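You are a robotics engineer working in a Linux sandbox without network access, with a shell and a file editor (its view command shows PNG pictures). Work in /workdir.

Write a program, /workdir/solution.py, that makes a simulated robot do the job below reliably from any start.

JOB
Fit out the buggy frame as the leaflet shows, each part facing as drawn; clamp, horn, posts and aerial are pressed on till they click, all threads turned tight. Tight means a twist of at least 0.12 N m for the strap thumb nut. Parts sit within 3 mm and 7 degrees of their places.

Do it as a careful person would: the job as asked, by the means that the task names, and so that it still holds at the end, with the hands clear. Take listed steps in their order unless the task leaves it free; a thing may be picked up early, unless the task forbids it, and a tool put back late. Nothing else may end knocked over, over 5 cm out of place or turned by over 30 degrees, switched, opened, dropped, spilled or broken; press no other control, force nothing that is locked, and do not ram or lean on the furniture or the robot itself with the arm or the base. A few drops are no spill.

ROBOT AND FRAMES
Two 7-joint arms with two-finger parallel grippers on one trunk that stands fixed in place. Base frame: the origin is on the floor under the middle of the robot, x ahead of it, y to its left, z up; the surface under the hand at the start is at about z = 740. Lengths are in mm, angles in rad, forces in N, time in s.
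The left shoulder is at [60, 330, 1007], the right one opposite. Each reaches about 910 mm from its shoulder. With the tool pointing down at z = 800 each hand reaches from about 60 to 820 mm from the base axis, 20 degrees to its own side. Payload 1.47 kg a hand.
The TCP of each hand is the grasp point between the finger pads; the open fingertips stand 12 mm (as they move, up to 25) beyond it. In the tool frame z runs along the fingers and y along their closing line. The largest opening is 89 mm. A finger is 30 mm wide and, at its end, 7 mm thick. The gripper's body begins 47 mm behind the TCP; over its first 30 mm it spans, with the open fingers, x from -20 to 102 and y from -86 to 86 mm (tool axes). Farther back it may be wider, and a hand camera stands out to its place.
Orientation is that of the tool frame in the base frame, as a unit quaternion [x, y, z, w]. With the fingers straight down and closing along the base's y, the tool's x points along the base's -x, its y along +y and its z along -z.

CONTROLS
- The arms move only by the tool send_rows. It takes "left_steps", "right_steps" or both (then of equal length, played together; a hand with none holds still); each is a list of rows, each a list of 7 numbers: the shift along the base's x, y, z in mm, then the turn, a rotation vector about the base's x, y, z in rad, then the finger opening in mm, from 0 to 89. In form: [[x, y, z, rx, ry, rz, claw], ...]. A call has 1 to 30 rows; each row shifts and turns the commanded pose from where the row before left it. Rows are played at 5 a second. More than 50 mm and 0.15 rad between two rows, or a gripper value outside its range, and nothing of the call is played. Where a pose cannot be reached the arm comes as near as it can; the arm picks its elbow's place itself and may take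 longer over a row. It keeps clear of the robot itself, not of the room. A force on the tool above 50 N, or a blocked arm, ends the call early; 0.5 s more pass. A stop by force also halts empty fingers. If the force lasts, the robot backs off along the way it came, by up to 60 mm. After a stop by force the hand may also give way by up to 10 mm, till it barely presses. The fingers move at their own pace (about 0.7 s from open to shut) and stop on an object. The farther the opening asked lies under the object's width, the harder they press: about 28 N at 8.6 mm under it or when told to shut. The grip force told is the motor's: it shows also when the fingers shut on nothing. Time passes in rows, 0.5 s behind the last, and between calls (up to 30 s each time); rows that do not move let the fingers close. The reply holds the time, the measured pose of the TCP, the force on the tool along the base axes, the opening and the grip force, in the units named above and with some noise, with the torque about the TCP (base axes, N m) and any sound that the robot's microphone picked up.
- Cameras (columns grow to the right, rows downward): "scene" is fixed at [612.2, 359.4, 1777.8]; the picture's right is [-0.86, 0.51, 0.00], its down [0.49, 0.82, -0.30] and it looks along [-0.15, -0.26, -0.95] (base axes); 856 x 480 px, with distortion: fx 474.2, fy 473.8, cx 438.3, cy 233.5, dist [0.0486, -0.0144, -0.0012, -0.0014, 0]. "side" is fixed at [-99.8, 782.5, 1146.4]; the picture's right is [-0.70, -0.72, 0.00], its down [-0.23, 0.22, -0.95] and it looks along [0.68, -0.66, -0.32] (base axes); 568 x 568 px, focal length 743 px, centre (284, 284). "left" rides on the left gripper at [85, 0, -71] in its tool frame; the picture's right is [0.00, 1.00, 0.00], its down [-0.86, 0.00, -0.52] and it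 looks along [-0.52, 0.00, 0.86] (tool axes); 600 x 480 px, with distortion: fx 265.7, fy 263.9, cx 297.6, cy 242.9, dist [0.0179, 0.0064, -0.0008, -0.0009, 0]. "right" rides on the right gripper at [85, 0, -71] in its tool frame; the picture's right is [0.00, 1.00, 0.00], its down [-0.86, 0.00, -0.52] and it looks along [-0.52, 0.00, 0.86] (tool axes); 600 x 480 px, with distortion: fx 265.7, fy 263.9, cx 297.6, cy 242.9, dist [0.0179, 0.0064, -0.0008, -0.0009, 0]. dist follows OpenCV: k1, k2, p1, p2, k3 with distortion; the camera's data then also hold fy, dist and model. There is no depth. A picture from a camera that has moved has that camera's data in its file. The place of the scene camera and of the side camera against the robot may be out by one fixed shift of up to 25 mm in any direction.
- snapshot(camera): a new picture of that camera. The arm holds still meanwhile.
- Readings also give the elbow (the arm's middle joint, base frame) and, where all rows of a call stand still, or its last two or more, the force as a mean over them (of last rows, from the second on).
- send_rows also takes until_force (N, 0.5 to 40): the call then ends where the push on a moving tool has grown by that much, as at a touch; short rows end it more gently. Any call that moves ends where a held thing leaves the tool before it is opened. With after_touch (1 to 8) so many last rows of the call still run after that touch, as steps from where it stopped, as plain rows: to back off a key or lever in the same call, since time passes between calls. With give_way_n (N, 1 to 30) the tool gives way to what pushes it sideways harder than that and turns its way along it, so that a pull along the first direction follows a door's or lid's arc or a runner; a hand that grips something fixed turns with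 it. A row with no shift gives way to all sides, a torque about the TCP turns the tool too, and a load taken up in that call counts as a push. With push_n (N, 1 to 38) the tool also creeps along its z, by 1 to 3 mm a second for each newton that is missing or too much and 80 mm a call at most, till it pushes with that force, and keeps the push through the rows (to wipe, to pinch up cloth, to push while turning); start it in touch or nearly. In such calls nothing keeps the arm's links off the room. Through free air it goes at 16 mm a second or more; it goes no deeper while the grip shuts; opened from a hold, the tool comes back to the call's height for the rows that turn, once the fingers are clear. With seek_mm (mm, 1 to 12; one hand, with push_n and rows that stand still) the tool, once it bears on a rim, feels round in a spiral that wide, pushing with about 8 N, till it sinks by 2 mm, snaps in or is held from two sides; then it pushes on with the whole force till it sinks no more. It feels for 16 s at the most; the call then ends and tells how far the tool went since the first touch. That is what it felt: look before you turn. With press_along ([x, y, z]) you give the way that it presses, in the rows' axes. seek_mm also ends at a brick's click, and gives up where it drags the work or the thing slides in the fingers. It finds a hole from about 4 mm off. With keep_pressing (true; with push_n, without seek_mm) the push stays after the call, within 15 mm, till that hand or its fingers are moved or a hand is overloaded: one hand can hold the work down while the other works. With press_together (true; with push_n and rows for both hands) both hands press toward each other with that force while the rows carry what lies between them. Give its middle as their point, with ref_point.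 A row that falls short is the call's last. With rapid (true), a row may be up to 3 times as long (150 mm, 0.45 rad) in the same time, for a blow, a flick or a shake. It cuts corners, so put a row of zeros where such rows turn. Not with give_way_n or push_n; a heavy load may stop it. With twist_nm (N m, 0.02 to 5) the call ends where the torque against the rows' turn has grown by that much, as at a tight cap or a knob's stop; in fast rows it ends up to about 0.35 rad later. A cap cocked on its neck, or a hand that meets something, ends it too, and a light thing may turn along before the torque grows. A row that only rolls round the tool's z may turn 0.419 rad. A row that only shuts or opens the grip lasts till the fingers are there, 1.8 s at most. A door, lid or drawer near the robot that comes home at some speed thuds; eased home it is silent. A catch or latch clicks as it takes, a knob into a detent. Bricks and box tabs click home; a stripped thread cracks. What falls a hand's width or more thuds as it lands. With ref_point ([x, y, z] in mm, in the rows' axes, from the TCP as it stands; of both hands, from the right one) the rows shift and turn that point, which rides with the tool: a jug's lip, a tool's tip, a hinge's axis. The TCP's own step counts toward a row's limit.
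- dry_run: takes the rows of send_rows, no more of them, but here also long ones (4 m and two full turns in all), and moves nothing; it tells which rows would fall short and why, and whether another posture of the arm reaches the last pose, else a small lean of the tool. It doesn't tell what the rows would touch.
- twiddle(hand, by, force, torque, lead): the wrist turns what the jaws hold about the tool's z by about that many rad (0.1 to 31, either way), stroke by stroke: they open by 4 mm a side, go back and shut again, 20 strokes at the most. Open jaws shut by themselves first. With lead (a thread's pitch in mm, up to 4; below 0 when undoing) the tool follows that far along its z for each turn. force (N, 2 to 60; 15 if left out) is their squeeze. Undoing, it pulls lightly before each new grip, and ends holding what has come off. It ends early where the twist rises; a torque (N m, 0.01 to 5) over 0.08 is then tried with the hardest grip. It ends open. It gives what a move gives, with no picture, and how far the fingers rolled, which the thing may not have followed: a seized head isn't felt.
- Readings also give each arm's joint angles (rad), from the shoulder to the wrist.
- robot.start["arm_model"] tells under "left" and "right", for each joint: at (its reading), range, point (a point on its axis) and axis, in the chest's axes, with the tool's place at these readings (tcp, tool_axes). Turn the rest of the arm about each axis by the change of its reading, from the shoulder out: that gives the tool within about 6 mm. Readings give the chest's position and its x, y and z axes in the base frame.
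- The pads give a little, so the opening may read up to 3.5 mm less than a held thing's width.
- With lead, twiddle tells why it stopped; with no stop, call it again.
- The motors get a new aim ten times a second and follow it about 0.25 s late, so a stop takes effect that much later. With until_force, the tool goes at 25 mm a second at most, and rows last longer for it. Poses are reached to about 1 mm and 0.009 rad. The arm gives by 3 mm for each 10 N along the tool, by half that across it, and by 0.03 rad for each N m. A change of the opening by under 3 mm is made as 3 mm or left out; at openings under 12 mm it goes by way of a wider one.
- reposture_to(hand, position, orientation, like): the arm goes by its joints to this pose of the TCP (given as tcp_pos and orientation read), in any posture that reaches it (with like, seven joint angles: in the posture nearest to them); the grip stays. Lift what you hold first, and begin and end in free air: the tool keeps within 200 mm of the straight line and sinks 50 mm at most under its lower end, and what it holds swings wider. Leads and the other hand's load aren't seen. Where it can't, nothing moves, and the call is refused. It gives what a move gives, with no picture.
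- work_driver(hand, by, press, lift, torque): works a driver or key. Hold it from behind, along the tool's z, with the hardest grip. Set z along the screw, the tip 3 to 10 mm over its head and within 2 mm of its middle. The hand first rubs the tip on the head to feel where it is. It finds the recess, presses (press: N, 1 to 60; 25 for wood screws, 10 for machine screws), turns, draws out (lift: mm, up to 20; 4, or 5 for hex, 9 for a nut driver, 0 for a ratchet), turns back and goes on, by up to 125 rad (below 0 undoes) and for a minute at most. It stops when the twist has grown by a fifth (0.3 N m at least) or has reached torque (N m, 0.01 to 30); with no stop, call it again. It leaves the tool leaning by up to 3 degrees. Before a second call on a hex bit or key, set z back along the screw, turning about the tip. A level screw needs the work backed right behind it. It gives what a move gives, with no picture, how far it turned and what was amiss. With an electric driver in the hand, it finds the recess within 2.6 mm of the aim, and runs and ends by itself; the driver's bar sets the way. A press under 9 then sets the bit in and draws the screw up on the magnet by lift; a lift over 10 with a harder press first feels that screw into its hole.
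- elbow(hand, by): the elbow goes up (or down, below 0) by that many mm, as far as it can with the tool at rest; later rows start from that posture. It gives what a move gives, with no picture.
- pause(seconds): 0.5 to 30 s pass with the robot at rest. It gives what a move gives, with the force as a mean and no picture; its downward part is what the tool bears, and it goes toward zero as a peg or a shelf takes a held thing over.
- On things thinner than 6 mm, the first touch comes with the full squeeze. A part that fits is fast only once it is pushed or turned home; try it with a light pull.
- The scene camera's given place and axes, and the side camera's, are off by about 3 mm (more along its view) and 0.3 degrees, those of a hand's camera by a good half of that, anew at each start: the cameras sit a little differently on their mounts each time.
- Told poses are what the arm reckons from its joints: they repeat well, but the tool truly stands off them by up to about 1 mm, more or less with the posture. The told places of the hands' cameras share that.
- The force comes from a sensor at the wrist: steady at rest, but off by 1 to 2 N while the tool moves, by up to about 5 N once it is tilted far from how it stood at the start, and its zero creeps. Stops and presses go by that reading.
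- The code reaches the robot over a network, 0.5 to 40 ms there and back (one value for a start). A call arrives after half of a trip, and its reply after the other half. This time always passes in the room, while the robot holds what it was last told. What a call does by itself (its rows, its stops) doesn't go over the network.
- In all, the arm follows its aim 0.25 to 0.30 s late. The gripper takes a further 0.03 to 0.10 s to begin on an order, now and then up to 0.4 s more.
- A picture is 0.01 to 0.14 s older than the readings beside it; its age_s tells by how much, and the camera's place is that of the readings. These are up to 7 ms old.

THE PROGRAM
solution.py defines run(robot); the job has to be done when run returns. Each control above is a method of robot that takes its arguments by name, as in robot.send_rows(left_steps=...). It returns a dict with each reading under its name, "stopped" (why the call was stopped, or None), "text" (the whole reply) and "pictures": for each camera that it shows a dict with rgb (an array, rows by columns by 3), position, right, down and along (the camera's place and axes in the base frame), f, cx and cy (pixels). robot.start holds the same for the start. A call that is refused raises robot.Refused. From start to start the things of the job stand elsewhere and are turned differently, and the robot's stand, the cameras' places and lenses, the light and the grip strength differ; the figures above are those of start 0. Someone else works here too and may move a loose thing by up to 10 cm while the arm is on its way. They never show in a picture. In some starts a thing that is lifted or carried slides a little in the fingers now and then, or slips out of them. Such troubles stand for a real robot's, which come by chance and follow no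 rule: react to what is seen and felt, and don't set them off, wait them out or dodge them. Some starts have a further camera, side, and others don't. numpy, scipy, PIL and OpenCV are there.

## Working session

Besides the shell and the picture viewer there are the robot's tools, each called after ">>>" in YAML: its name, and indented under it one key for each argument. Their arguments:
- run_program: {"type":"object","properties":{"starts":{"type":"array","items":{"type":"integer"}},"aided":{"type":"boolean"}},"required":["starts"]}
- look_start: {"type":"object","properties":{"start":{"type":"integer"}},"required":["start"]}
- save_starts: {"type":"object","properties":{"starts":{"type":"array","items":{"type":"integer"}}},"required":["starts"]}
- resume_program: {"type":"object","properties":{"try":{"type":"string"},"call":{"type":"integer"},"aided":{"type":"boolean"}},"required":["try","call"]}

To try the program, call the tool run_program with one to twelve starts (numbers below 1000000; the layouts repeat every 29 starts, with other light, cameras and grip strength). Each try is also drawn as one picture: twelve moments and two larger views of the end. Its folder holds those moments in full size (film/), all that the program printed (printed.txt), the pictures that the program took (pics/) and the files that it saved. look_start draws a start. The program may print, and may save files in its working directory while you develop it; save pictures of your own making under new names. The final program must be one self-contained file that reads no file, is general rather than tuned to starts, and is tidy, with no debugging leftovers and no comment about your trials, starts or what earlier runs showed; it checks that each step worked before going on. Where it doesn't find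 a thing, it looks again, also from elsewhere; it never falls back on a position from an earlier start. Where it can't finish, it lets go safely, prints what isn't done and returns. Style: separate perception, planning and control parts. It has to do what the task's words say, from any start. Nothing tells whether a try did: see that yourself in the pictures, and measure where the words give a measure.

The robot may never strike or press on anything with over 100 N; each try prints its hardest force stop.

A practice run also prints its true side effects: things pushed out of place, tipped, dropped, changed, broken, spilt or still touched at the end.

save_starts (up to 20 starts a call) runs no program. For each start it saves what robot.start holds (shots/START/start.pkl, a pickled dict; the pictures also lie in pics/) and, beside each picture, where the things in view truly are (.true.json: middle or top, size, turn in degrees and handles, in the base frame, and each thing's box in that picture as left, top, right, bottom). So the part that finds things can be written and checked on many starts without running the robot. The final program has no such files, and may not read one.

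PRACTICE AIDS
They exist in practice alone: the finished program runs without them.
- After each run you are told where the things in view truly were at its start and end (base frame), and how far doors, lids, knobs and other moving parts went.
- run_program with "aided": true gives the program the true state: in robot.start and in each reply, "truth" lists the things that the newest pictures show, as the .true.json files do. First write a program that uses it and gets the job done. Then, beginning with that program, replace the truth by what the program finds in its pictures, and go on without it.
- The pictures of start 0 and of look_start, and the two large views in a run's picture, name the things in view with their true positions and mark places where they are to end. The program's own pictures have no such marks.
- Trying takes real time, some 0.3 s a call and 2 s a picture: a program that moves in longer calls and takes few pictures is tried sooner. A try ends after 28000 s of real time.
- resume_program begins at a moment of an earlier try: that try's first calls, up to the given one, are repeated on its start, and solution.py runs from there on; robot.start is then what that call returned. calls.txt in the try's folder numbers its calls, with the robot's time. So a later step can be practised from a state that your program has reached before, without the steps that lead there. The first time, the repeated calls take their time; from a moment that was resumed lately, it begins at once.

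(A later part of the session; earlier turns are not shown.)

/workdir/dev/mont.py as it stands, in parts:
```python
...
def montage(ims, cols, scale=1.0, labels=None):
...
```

>>> run_program:
  starts: [0]
  aided: true

```text
start 0: the program ran to its end; ended at 108 s after 70 calls; force stops 0; side effects: none; picture: runs/007_start0/film.png
truly, at the start (base frame, mm): buggy motor middle [557.0, 420.0, 758.0], turned 94.0 degrees; speed controller middle [462.0, 416.0, 751.0], turned 44.0 degrees; receiver middle [356.0, 371.0, 749.0], turned -46.0 degrees; steering servo middle [397.0, -137.0, 762.0], turned -110.0 degrees; drive pack middle [393.0, 224.0, 751.0], turned 168.0 degrees; pack strap middle [453.0, 13.0, 749.0], turned -92.0 degrees; front buffer middle [470.0, 301.0, 749.0], turned -86.0 degrees; buffer brace middle [355.0, 111.0, 748.0], turned 163.0 degrees; short red damper stay middle [636.0, -145.0, 767.0], turned -87.0 degrees; tall blue damper stay middle [639.0, -201.0, 774.0], turned -87.0 degrees; motor clamp middle [740.0, 376.0, 748.0], turned 102.0 degrees; strap thumb nut middle [361.0, 15.0, 746.0], turned 72.0 degrees; body post middle [524.0, -149.0, 778.0], turned -87.0 degrees; strap thumb nut middle [771.0, -178.0, 746.0], turned -18.0 degrees; body post middle [527.0, -209.0, 778.0], turned -87.0 degrees; servo horn middle [397.0, -30.0, 746.0], turned 104.0 degrees
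truly, at the end (base frame, mm): buggy motor middle [557.0, 420.0, 758.0], turned 94.0 degrees; speed controller middle [462.0, 416.0, 751.0], turned 44.0 degrees; receiver middle [356.0, 371.0, 749.0], turned -46.0 degrees; steering servo middle [397.0, -137.0, 762.0], turned -110.0 degrees; drive pack middle [393.0, 224.0, 751.0], turned 168.0 degrees; pack strap middle [453.0, 13.0, 749.0], turned -92.0 degrees; front buffer middle [470.0, 301.0, 749.0], turned -86.0 degrees; buffer brace middle [355.0, 111.0, 748.0], turned 163.0 degrees; short red damper stay middle [636.0, -145.0, 767.0], turned -87.0 degrees; tall blue damper stay middle [639.0, -201.0, 774.0], turned -87.0 degrees; motor clamp middle [740.0, 376.0, 748.0], turned 102.0 degrees; strap thumb nut middle [361.0, 15.0, 746.0], turned 72.0 degrees; body post middle [524.0, -149.0, 778.0], turned -87.0 degrees; strap thumb nut middle [771.0, -178.0, 746.0], turned -18.0 degrees; body post middle [527.0, -209.0, 778.0], turned -87.0 degrees; servo horn middle [397.0, -30.0, 746.0], turned 104.0 degrees
88.8
59.9
30.0
10.0
0.0
88.8
59.9
30.0
10.0
0.0
[450.2, 120.4, 949.9] [0.0, 1.0, 0.002, 0.001] [2.011, -0.476, -1.363, 2.142, -0.515, 1.161, -2.246]
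[450.1, 120.2, 949.4] [-0.707, 0.707, 0.001, -0.001] [1.719, -0.18, -1.176, 2.162, -0.188, 1.059, -0.93]
[450.1, 120.2, 949.4] [-0.707, 0.707, 0.001, -0.001] [1.719, -0.18, -1.176, 2.162, -0.188, 1.059, -0.93]
[450.1, 120.2, 949.4] [-0.707, 0.707, 0.001, -0.001] [1.719, -0.18, -1.176, 2.162, -0.188, 1.059, -0.93]
[450.3, 120.3, 949.9] [1.0, -0.016, 0.0, 0.002] [1.484, -0.124, -0.962, 2.169, -0.113, 1.044, 0.55]
clock: 107.7
left_tcp_pos: [449.9, 250.2, 949.0]
left_orientation: [0.0, 1.0, 0.0, -0.001]
left_contact_force: [-0.5, -0.3, 0.1]
left_torque: [0.04, -0.08, 0.0]
left_opening: 88.8
left_grasp_force: 0.1
left_joint angles: [-1.23, -0.775, 1.192, 2.269, 0.738, 1.309, 2.74]
left_elbow: [42.0, 132.9, 1230.1]
right_tcp_pos: [449.1, -400.9, 1051.6]
right_orientation: [-0.001, 1.0, -0.001, -0.001]
right_contact_force: [0.1, 0.2, 0.0]
right_torque: [-0.04, 0.03, 0.0]
right_opening: 88.8
right_grasp_force: 0.0
right_joint angles: [0.78, -0.431, -0.787, 2.077, -0.309, 1.389, -3.046]
right_elbow: [22.8, -418.9, 1289.0]
chest position: [-0.1, 0.1, 1007.0]
chest axes: [[1.0, 0.0, 0.0], [0.0, 1.0, 0.0], [0.0, 0.0, 1.0]]
```

```bash
cd /workdir; python3 - <<'EOF'
import sys,glob; sys.path.insert(0,'dev')
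from geo import *; from mont import montage
fs=sorted(glob.glob('runs/007_start0/pics/*.png'))[4:]
print([f[-13:-4] for f in fs])
g=lambda f: np.clip(255*(cv2.imread(f)/255.)**0.6,0,255).astype(np.uint8)
cv2.imwrite('out/m1.png',montage([g(fs[i]) for i in (5,7,9,10,11,13)],3,1))
EOF
```

```text
['/007_left', '/010_left', '/014_left', '/017_left', '/020_left', '028_right', '031_right', '035_right', '038_right', '041_right', '048_right', '052_right', '055_right', '058_right', '062_right']
```

View /workdir/out/m1.png

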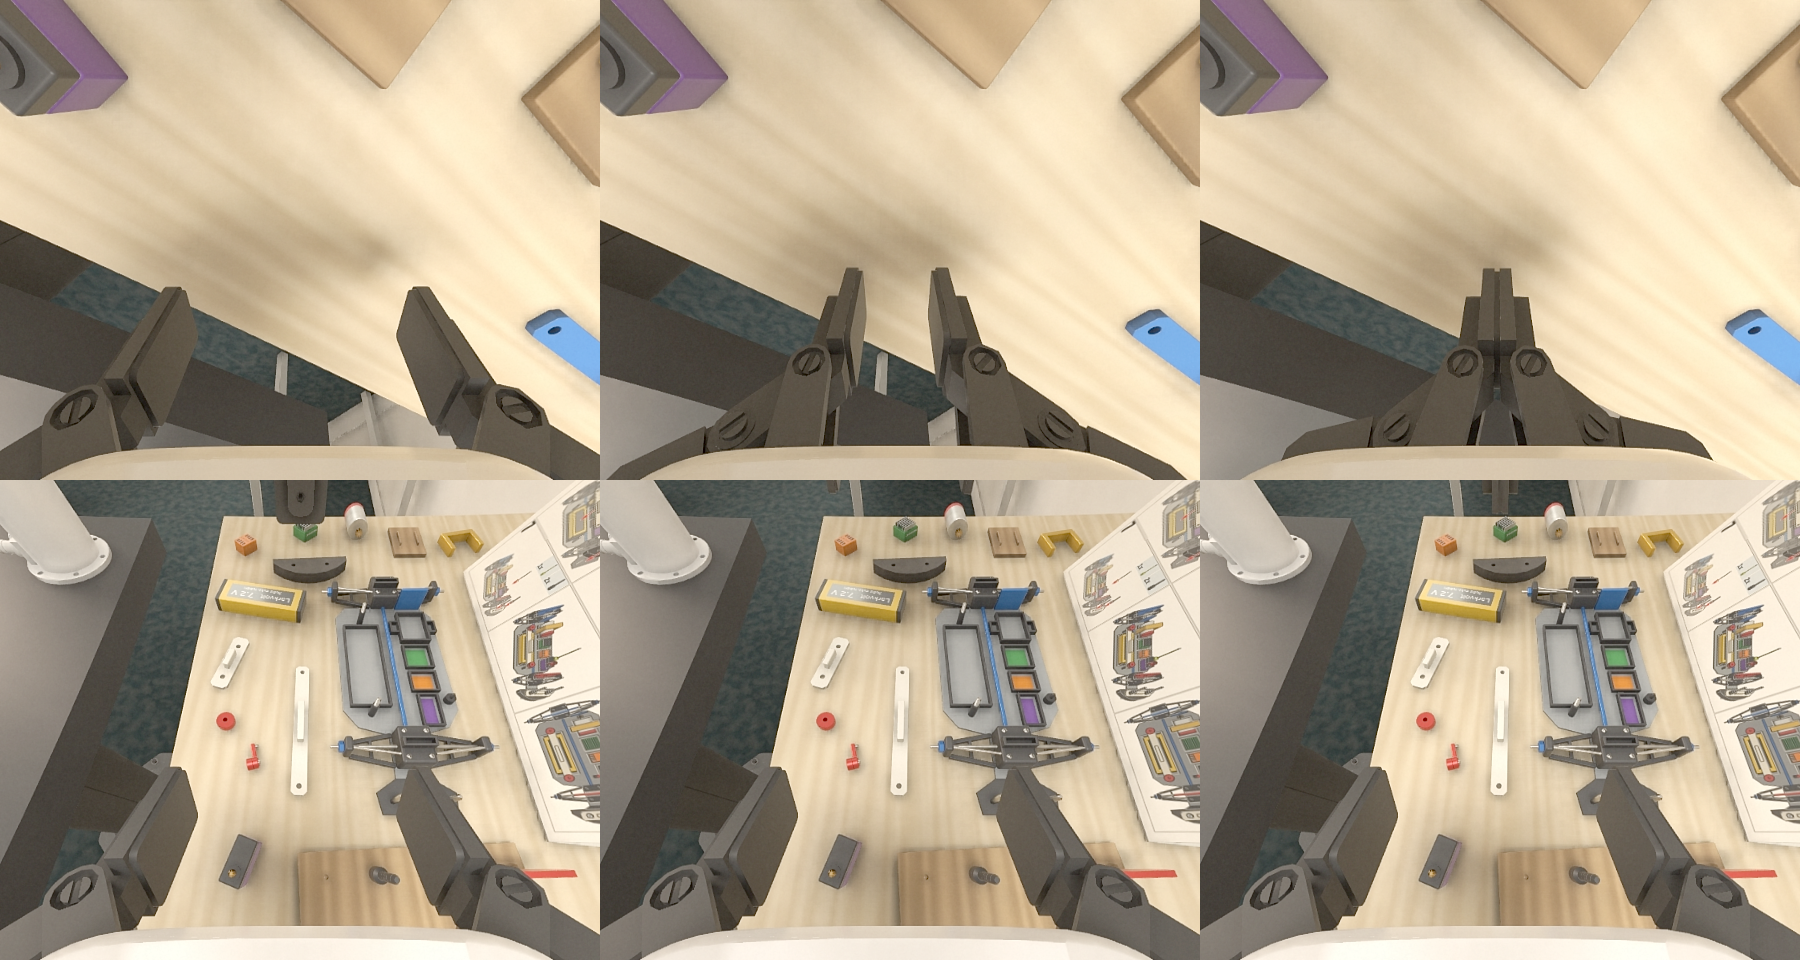

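```bash
cd /workdir; ls; ls dev dev/src; wc -l dev/*.py dev/src/*.py
```

```text
dev
out
pics
runs
shots
solution.py
start0
dev:
__pycache__
ba.py
dims.py
ex.py
geo.py
joint.py
lib.py
mont.py
ortho.py
par.py
src
t_frame.py

dev/src:
a_geometry.py
b_models.py
c_vision.py
   37 dev/ba.py
   52 dev/dims.py
   24 dev/ex.py
   43 dev/geo.py
   77 dev/joint.py
   17 dev/lib.py
   15 dev/mont.py
   21 dev/ortho.py
   68 dev/par.py
   12 dev/t_frame.py
  212 dev/src/a_geometry.py
   32 dev/src/b_models.py
  196 dev/src/c_vision.py
  806 total
```

```bash
cd /workdir; cat dev/src/a_geometry.py dev/src/b_models.py dev/src/c_vision.py dev/lib.py
```

```text
"""Fits out the buggy frame as its leaflet shows.

The file has five parts: geometry, the models of the things, perception (finding things in
the hand cameras' pictures), planning (grips, postures and ways) and control (the job itself).
Lengths are in mm, angles in rad; a pose is a 4 x 4 matrix.
"""
import itertools
from dataclasses import dataclass, field

import cv2
import numpy as np
from scipy.spatial.transform import Rotation

# ======================================================================================
# Geometry
# ======================================================================================

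X, Y, Z = np.eye(3)


def unit(v):
    v = np.asarray(v, float)
    return v / np.maximum(np.linalg.norm(v, axis=-1, keepdims=True), 1e-12)


def turn(rotvec):
    return Rotation.from_rotvec(rotvec).as_matrix()


def rotvec_of(matrix):
    return Rotation.from_matrix(matrix).as_rotvec()


def pose(position=(0, 0, 0), axes=None):
    result = np.eye(4)
    result[:3, 3] = position
    if axes is not None:
        result[:3, :3] = axes
    return result


def flat_pose(x, y, z, yaw=0.0):
    return pose((x, y, z), turn(Z * yaw))


def inverse(p):
    return pose(-p[:3, :3].T @ p[:3, 3], p[:3, :3].T)


def carry(p, points):
    """The points, given in the axes of pose p, in the axes that p is given in."""
    return np.asarray(points, float) @ p[:3, :3].T + p[:3, 3]


def shifted(p, by):
    return pose(p[:3, 3] + by, p[:3, :3])


def turned(p, rotvec, about):
    rotation = turn(rotvec)
    return pose(about + rotation @ (p[:3, 3] - about), rotation @ p[:3, :3])


def yaw_of(p):
    return np.arctan2(p[1, 0] - p[0, 1], p[0, 0] + p[1, 1])


def angle_between(a, b):
    """The angle of the turn that takes pose a to pose b."""
    return np.arccos(np.clip((np.trace(a[:3, :3].T @ b[:3, :3]) - 1) / 2, -1, 1))


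def wrapped(angle, period=2 * np.pi):
    return (angle + period / 2) % period - period / 2


@dataclass
class Solid:
    """A convex solid between two like outlines; its edges are looked for if it is sharp."""
    colour: str
    bottom: np.ndarray
    top: np.ndarray
    round: bool = False
    sharp: bool = True


def slab(colour, outline, low, high, axis=2, sharp=True):
    rings = [np.insert(np.array(outline, float), axis, level, axis=1) for level in (low, high)]
    return Solid(colour, *rings, sharp=sharp)


def box(colour, x0, x1, y0, y1, z0, z1, sharp=True):
    return slab(colour, [(x0, y0), (x1, y0), (x1, y1), (x0, y1)], z0, z1, sharp=sharp)


def rod(colour, start, end, radius, end_radius=None, sides=20, sharp=True):
    along = unit(np.subtract(end, start))
    first = unit(np.cross(Y if abs(along[1]) < 0.9 else X, along))
    angles = np.arange(sides) * 2 * np.pi / sides
    ring = np.outer(np.cos(angles), first) + np.outer(np.sin(angles), np.cross(along, first))
    ring *= 2 / (1 + np.cos(np.pi / sides))
    return Solid(colour, start + ring * radius, end + ring * (end_radius or radius), True, sharp)


def peg(colour, x, y, low, high, radius, end_radius=None, sides=20, sharp=True):
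    return rod(colour, (x, y, low), (x, y, high), radius, end_radius, sides, sharp)


def mirrored(half):
    """An outline from its half on one side of the first axis."""
    return list(half) + [(a, -b) for a, b in reversed(half) if b]


class Shape:
    """A rigid set of convex solids, with points spread along its edges and over its faces."""

    def __init__(self, solids, spacing=2.0):
        self.solids = solids
        self.corners = np.vstack([np.vstack([s.bottom, s.top]) for s in solids])
        self.middle = (self.corners.min(0) + self.corners.max(0)) / 2
        self.radius = np.linalg.norm(self.corners - self.middle, axis=1).max()
        self.planes = [self._planes(s) for s in solids]
        rings = [np.vstack([s.bottom, s.top]) for s in solids]
        self.lows = np.array([r.min(0) for r in rings])
        self.highs = np.array([r.max(0) for r in rings])
        self.colours = np.array([COLOUR_NAMES.index(s.colour) for s in solids])
        self._spread_edges(spacing)
        self._spread_skin(1.5 * spacing)

    @staticmethod
    def _planes(solid):
        """Outward normals and offsets: the sides first, then the bottom and the top."""
        bottom, top = solid.bottom, solid.top
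        sides = np.cross(np.roll(bottom, -1, 0) - bottom, top - bottom)
        cap = np.cross(bottom - bottom[0], np.roll(bottom, -1, 0) - bottom[0]).sum(0)
        normals = unit(np.vstack([sides, cap, cap]))
        anchors = np.vstack([bottom, bottom[0], top[0]])
        inside = (bottom.mean(0) + top.mean(0)) / 2
        normals *= np.sign(((anchors - inside) * normals).sum(1))[:, None]
        return normals, (anchors * normals).sum(1)

    def _spread_edges(self, spacing):
        rows = [np.zeros((0, 13))]
        for index, (solid, (normals, _)) in enumerate(zip(self.solids, self.planes)):
            count = len(solid.bottom) if solid.sharp else 0
            for i in range(count):
                j = (i + 1) % count
                for a, b, other in ((solid.bottom[i], solid.bottom[j], count),
                                    (solid.top[i], solid.top[j], count + 1),
                                    (solid.bottom[i], solid.top[i], (i - 1) % count)):
                    length = np.linalg.norm(b - a)
                    if length > 0.5:
                        n = max(1, int(length / spacing))
                        points = a + np.outer((np.arange(n) + 0.5) / n, b - a)
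                        rest = np.r_[(b - a) / length, normals[i], normals[other], index]
                        rows.append(np.hstack([points, np.tile(rest, (n, 1))]))
        rows = np.vstack(rows)
        self.edge_points, self.edge_runs = rows[:, 0:3], rows[:, 3:6]
        self.edge_faces = rows[:, 6:9], rows[:, 9:12]
        self.edge_solids = rows[:, 12].astype(int)

    def _spread_skin(self, spacing):
        points, normals, colours = [], [], []
        for solid, (faces, _), colour in zip(self.solids, self.planes, self.colours):
            count = len(solid.bottom)
            patches = [(solid.bottom[i - 1], solid.bottom[i], solid.top[i - 1], solid.top[i],
                        faces[(i - 1) % count]) for i in range(count)]
            for ring, face in ((solid.bottom, faces[-2]), (solid.top, faces[-1])):
                patches += [(ring[i], ring[i + 1], ring[-i - 1], ring[-i - 2], face)
                            for i in range((count - 1) // 2)]
            for a, b, c, d, face in patches:
                n = int(max(np.linalg.norm(b - a), np.linalg.norm(d - c)) / spacing) + 1
                m = int(max(np.linalg.norm(c - a), np.linalg.norm(d - b)) / spacing) + 1
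                u, v = [g.reshape(-1, 1) for g in np.meshgrid((np.arange(n) + 0.5) / n,
                                                              (np.arange(m) + 0.5) / m)]
                points.append((a + u * (b - a)) * (1 - v) + (c + u * (d - c)) * v)
                normals.append(np.tile(face, (n * m, 1)))
                colours.append(np.full(n * m, colour))
        points, normals, colours = np.vstack(points), np.vstack(normals), np.hstack(colours)
        cells = np.hstack([np.floor(points / spacing), np.round(normals), colours[:, None]])
        keep = np.unique(cells, axis=0, return_index=True)[1]
        keep = keep[self.distance(points[keep] + 0.03 * normals[keep], 0.1) > 0]
        self.skin, self.skin_normals, self.skin_colours = points[keep], normals[keep], colours[keep]

    def distance(self, points, within):
        """How far each point lies outside the shape (a little less at corners), up to within."""
        result = np.full(len(points), float(within))
        if len(points):
            near = np.all((self.lows - within < points.max(0)) & (self.highs + within > points.min(0)), 1)
            for index in np.flatnonzero(near):
                normals, offsets = self.planes[index]
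                result = np.minimum(result, (points @ normals.T - offsets).max(1))
        return result

    def cast(self, origin, rays):
        """For each ray from origin the distance to the first solid met, and that solid."""
        depth, which = np.full(len(rays), np.inf), np.full(len(rays), -1)
        to = (self.lows + self.highs) / 2 - origin
        reach = ((self.highs - self.lows) ** 2).sum(1) / 4
        near = (to ** 2).sum(1) - np.maximum(rays @ to.T, 0) ** 2 < reach
        for index in np.flatnonzero(near.any(0)):
            some = np.flatnonzero(near[:, index])
            normals, offsets = self.planes[index]
            slope = rays[some] @ normals.T
            at = (offsets - normals @ origin) / np.where(np.abs(slope) < 1e-9, 1e-9, slope)
            enter = np.where(slope <= -1e-9, at, -np.inf).max(1)
            leave = np.where(slope > -1e-9, at, np.inf).min(1)
            first = (enter < leave) & (enter > 0) & (enter < depth[some])
            depth[some[first]], which[some[first]] = enter[first], index
        return depth, which


# ======================================================================================
# Models of the things
# ======================================================================================

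PALETTE = {
    "table": (170, 150, 115), "black": (58, 57, 55), "plate": (130, 135, 137),
    "steel": (175, 175, 172), "white": (175, 172, 163), "red": (175, 45, 42),
    "green": (52, 112, 58), "orange": (190, 102, 42), "purple": (105, 68, 145),
    "yellow": (185, 150, 42), "blue": (42, 92, 160), "lime": (160, 170, 45),
    "brass": (165, 120, 50), "board": (140, 105, 70), "paper": (205, 202, 192),
    "hole": (20, 20, 20), "finger": (35, 34, 32),
}
COLOUR_NAMES = list(PALETTE)
COLOURS = np.array(list(PALETTE.values()), float)
# Colour steps are weighed so that a change of hue counts for more than a shadow.
_SHADE = unit(PALETTE["table"])
CONTRAST = 2.0 * np.eye(3) - 1.3 * np.outer(_SHADE, _SHADE)


def walls(colour, x, y, length, width, low, high, thick=3.0):
    """Four walls round a pocket of the given inner size."""
    a, b = length / 2, width / 2
    return [box(colour, x - a - thick, x + a + thick, y + b, y + b + thick, low, high),
            box(colour, x - a - thick, x + a + thick, y - b - thick, y - b, low, high),
            box(colour, x + a, x + a + thick, y - b, y + b, low, high),
            box(colour, x - a - thick, x - a, y - b, y + b, low, high)]


def chamfered(a, b, cut):
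    return mirrored([(a, b - cut), (a - cut, b), (cut - a, b), (-a, b - cut)])


# ======================================================================================
# Perception
# ======================================================================================

class View:
    """One picture, white-balanced on the table top, and the camera that took it."""

    def __init__(self, picture, place=None):
        self.rgb = np.asarray(picture["rgb"], np.float32)
        self.focal = np.array([picture["f"], picture.get("fy", picture["f"])])
        self.centre = np.array([picture["cx"], picture["cy"]])
        self.lens = np.array(picture.get("dist", np.zeros(5)), float)
        self.place = self.told_place(picture) if place is None else place

    @staticmethod
    def told_place(picture):
        u, _, v = np.linalg.svd(np.array([picture["right"], picture["down"], picture["along"]]).T)
        return pose(picture["position"], u @ v)

    @property
    def eye(self):
        return self.place[:3, 3]

    def project(self, points):
        local = (points - self.eye) @ self.place[:3, :3]
        depth = np.maximum(local[..., 2], 1.0)
        x, y = local[..., 0] / depth, local[..., 1] / depth
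        k1, k2, p1, p2, k3 = self.lens
        r2 = np.minimum(x * x + y * y, 3.0)
        radial = 1 + r2 * (k1 + r2 * (k2 + r2 * k3))
        bent = np.stack([x * radial + 2 * p1 * x * y + p2 * (r2 + 2 * x * x),
                         y * radial + 2 * p2 * x * y + p1 * (r2 + 2 * y * y)], -1)
        return bent * self.focal + self.centre

    def rays(self, pixels):
        plain = ((np.asarray(pixels, float) - self.centre) / self.focal).reshape(-1, 1, 2)
        plain = cv2.undistortPoints(plain, np.eye(3), self.lens).reshape(-1, 2)
        return unit(np.c_[plain, np.ones(len(plain))]) @ self.place[:3, :3].T

    def on_level(self, pixels, height):
        rays = self.rays(pixels)
        return self.eye + rays * ((height - self.eye[2]) / np.minimum(rays[:, 2], -1e-3))[:, None]

    def holds(self, pixels, margin=2):
        size = np.array(self.rgb.shape[1::-1])
        return np.all((pixels >= margin) & (pixels <= size - 1 - margin), -1)

    def sample(self, pixels, image=None, mode=cv2.INTER_CUBIC):
        pixels = np.asarray(pixels, np.float32)
        return cv2.remap(self.rgb if image is None else image, pixels[..., 0], pixels[..., 1], mode,
                         borderMode=cv2.BORDER_REPLICATE)


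def cast(bodies, origin, rays):
    """First hits of rays on bodies (shape, pose): distance, colour and the body's number."""
    depth = np.full(len(rays), np.inf)
    colour, body = np.zeros(len(rays), int), np.full(len(rays), -1)
    for index, (shape, place) in enumerate(bodies):
        to = carry(place, shape.middle) - origin
        if (to @ to - np.maximum(rays @ to, 0) ** 2 < shape.radius ** 2).any():
            hit, solid = shape.cast(carry(inverse(place), origin), rays @ place[:3, :3])
            first = hit < depth
            depth[first], colour[first], body[first] = hit[first], shape.colours[solid[first]], index
    return depth, colour, body


class Outline:
    """The points of a shape's outline that a view shows, and the colour step across each."""

    def __init__(self, view, shape, place, others, most=700):
        eye = carry(inverse(place), view.eye)
        fronts = [((eye - shape.edge_points) * face).sum(1) > 0 for face in shape.edge_faces]
        chosen = np.flatnonzero(fronts[0] != fronts[1])
        chosen = chosen[view.holds(view.project(carry(place, shape.edge_points[chosen])), 4)]
        if len(chosen) > 2 * most:
            chosen = chosen[np.linspace(0, len(chosen) - 1, 2 * most).astype(int)]
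        local = shape.edge_points[chosen]
        points, runs = carry(place, local), shape.edge_runs[chosen] @ place[:3, :3].T
        pixels = view.project(points)
        along = unit(view.project(points + 0.1 * runs) - pixels)
        across = np.c_[along[:, 1], -along[:, 0]]
        sights = unit(points - view.eye)
        outward = unit(np.cross(runs, sights))
        bulge = (shape.edge_faces[0][chosen] + shape.edge_faces[1][chosen]) @ place[:3, :3].T
        outward *= np.sign((outward * bulge).sum(1))[:, None]
        across *= np.sign(((view.project(points + 0.1 * outward) - pixels) * across).sum(1))[:, None]
        distance = np.linalg.norm(points - view.eye, axis=1)
        pixel = (distance / view.focal[0])[:, None]
        rays = [unit(points + side * pixel * outward - view.eye) for side in (-0.3, 0.3, -1.2, 1.6)]
        depth, colour, body = [a.reshape(4, -1) for a in
                               cast([(shape, place)] + list(others), view.eye, np.vstack(rays))]
        keep = ((body[0] == 0) & (colour[0] == shape.colours[shape.edge_solids[chosen]])
                & (depth[0] > distance - 2.5) & (depth[1] > distance - 1.5)
                & (colour[0] == colour[2]) & (colour[1] == colour[3]))
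        step = (COLOURS[colour[0]] - COLOURS[colour[1]]) @ CONTRAST.T
        size = np.linalg.norm(step, axis=1)
        keep &= size > 25
        self.view, self.chosen = view, chosen[keep]
        self.local, self.across, self.pixels = local[keep], across[keep], pixels[keep]
        self.filter = (step[keep] / size[keep, None] ** 2) @ CONTRAST
        self.size = size[keep]

    def strengths(self, reach):
        """How well the picture shows each colour step, at half pixels across the outline."""
        steps = np.arange(-2 * reach - 2, 2 * reach + 3) / 2
        along = np.c_[-self.across[:, 1], self.across[:, 0]]
        line = self.pixels[:, None] + steps[:, None] * self.across[:, None]
        colours = sum(self.view.sample(line + side * along[:, None]) for side in (-0.8, 0, 0.8)) / 3
        profile = np.einsum("nsc,nc->ns", colours, self.filter)
        return (profile[:, :-4] + profile[:, 1:-3] - profile[:, 3:-1] - profile[:, 4:]) / 2

    def offsets(self, strengths, expected, window):
        """The place of the best step near the expected one, and how much it can be trusted."""
        reach = (strengths.shape[1] - 1) / 4
        steps = np.arange(strengths.shape[1]) / 2 - reach
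        peaks = np.zeros_like(strengths)
        inner = strengths[:, 1:-1]
        peaks[:, 1:-1] = np.where((inner > strengths[:, :-2]) & (inner >= strengths[:, 2:]), inner, 0)
        best = (peaks * np.exp(-0.5 * ((steps - expected[:, None]) / window) ** 2)).argmax(1)
        best = np.clip(best, 1, len(steps) - 2)
        rows = np.arange(len(best))
        left, mid, right = (strengths[rows, best + k] for k in (-1, 0, 1))
        fine = np.clip(0.5 * (left - right) / np.minimum(left - 2 * mid + right, -1e-6), -1, 1)
        height = peaks[rows, best]
        trust = np.clip((height - 0.08) / 0.2, 0, 1) * np.clip(height * self.size / 25, 0, 1)
        return steps[best] + fine / 2, trust

    def slopes(self, place, pivot, axes):
        """Pixels across the outline for each mm along, and each rad about, the given axes."""
        points = carry(place, self.local)
        base = self.view.project(points)
        pull = np.stack([((self.view.project(points + 0.01 * a) - base) * self.across).sum(1) * 100
                         for a in np.eye(3)], 1)
        return np.hstack([pull @ axes, np.cross(points - pivot, pull) @ axes])


@dataclass
class Fit:
    place: np.ndarray
    share: float = 0.0  # of the outline that was found where the pose puts it
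    count: int = 0      # outline points in view


def fit_pose(shape, start, views, freedom, others=(), axes=np.eye(3), pivot=None, reach=8):
    """Moves a shape till its outline lies on the edges in the views.

    freedom says how far it may be off along (mm) and about (rad) the three axes, and
    others holds, for each view, the bodies that may hide it or lie behind it.
    """
    freedom = np.maximum(np.array(freedom, float), 1e-6)
    pivot = shape.middle if pivot is None else pivot
    place, moved, fit = start, np.zeros(6), Fit(start)
    for stage_reach, window in ((reach, 2.0), (4, 1.5), (3, 1.2), (3, 1.0)):
        about = carry(place, pivot)
        outlines = [Outline(v, shape, place, o) for v, o in zip(views, others or [()] * len(views))]
        outlines = [o for o in outlines if len(o.local)]
        if sum(len(o.local) for o in outlines) < 8:
            return Fit(place)
        strengths = [o.strengths(stage_reach) for o in outlines]
        slopes = [o.slopes(place, about, axes) for o in outlines]
        jacobian = np.vstack(slopes)
        step = np.zeros(6)
        if stage_reach > 4:
            step = best_step(np.vstack(strengths), jacobian, freedom, stage_reach)
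        for _ in range(5):
            found = [o.offsets(s, j @ step, window) for o, s, j in zip(outlines, strengths, slopes)]
            offset, trust = (np.hstack(a) for a in zip(*found))
            miss = offset - jacobian @ step
            weight = trust / (1 + (miss / (0.5 * window)) ** 2) ** 2
            weight *= 4 / (1 + len(weight) / 150)
            normal = jacobian.T @ (jacobian * weight[:, None]) + np.diag(freedom ** -2)
            step = np.linalg.solve(normal, jacobian.T @ (weight * offset) - moved / freedom ** 2)
        moved += step
        place = shifted(turned(place, axes @ step[3:], about), axes @ step[:3])
        miss = np.abs(offset - jacobian @ step)
        fit = Fit(place, float(np.mean((trust > 0.3) & (miss < 1.0))), len(miss))
    return fit


def best_step(strengths, jacobian, freedom, reach):
    """Of a grid of small moves, the one that brings most of the outline onto its edges."""
    if len(strengths) > 300:
        some = np.linspace(0, len(strengths) - 1, 300).astype(int)
        strengths, jacobian = strengths[some], jacobian[some]
    scaled = jacobian * freedom
    _, sizes, ways = np.linalg.svd(scaled / np.sqrt(len(scaled)), full_matrices=False)
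    spans = np.minimum(2 * sizes[:3], 0.7 * reach)
    ticks = [np.linspace(-s, s, 2 * int(s / 0.7) + 1) * (s >= 0.7) / max(size, 1e-9)
             for s, size in zip(spans, sizes)]
    grid = np.stack(np.meshgrid(*ticks), -1).reshape(-1, 3) @ ways[:3]
    at = np.rint(2 * (grid @ scaled.T + reach)).astype(int)
    padded = np.pad(np.clip(strengths, 0, 0.45), ((0, 0), (1, 1)))
    scores = padded[np.arange(len(strengths)), np.clip(at + 1, 0, padded.shape[1] - 1)].mean(1)
    return grid[np.argmax(scores * (1 - 0.02 * (grid ** 2).sum(1)))] * freedom


import glob,os,json,sys
for _f in sorted(glob.glob('/workdir/dev/src/*.py')):
    exec(compile(open(_f).read(),_f,'exec'))
def loadpic(path):
    p=json.load(open(path[:-4]+'.json')); p['rgb']=cv2.imread(path)[...,::-1].copy(); return p
def draw(view,shape,place,others=(),k=3,pad=15,im=None):
    o=Outline(view,shape,place,others)
    if not len(o.local): return np.zeros((10,10,3),np.uint8)
    off,tr=o.offsets(o.strengths(3),np.zeros(len(o.local)),1.2)
    lo=np.maximum(o.pixels.min(0)-pad,0).astype(int); hi=(o.pixels.max(0)+pad).astype(int)
    im=np.clip(255*(np.clip(view.rgb[lo[1]:hi[1],lo[0]:hi[0],::-1],0,255)/255)**0.75,0,255).astype(np.uint8)
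    if k>20: k=k/max(im.shape[:2])
    im=cv2.resize(im,None,fx=k,fy=k,interpolation=cv2.INTER_CUBIC)
    for p,t,f in zip(o.pixels,tr,off):
        q=((p-lo+0.5)*k-0.5)
        cv2.circle(im,tuple(int(round(v)) for v in q),1,(0,255,0) if t>0.3 and abs(f)<1 else (255,0,255),-1)
    return im
```

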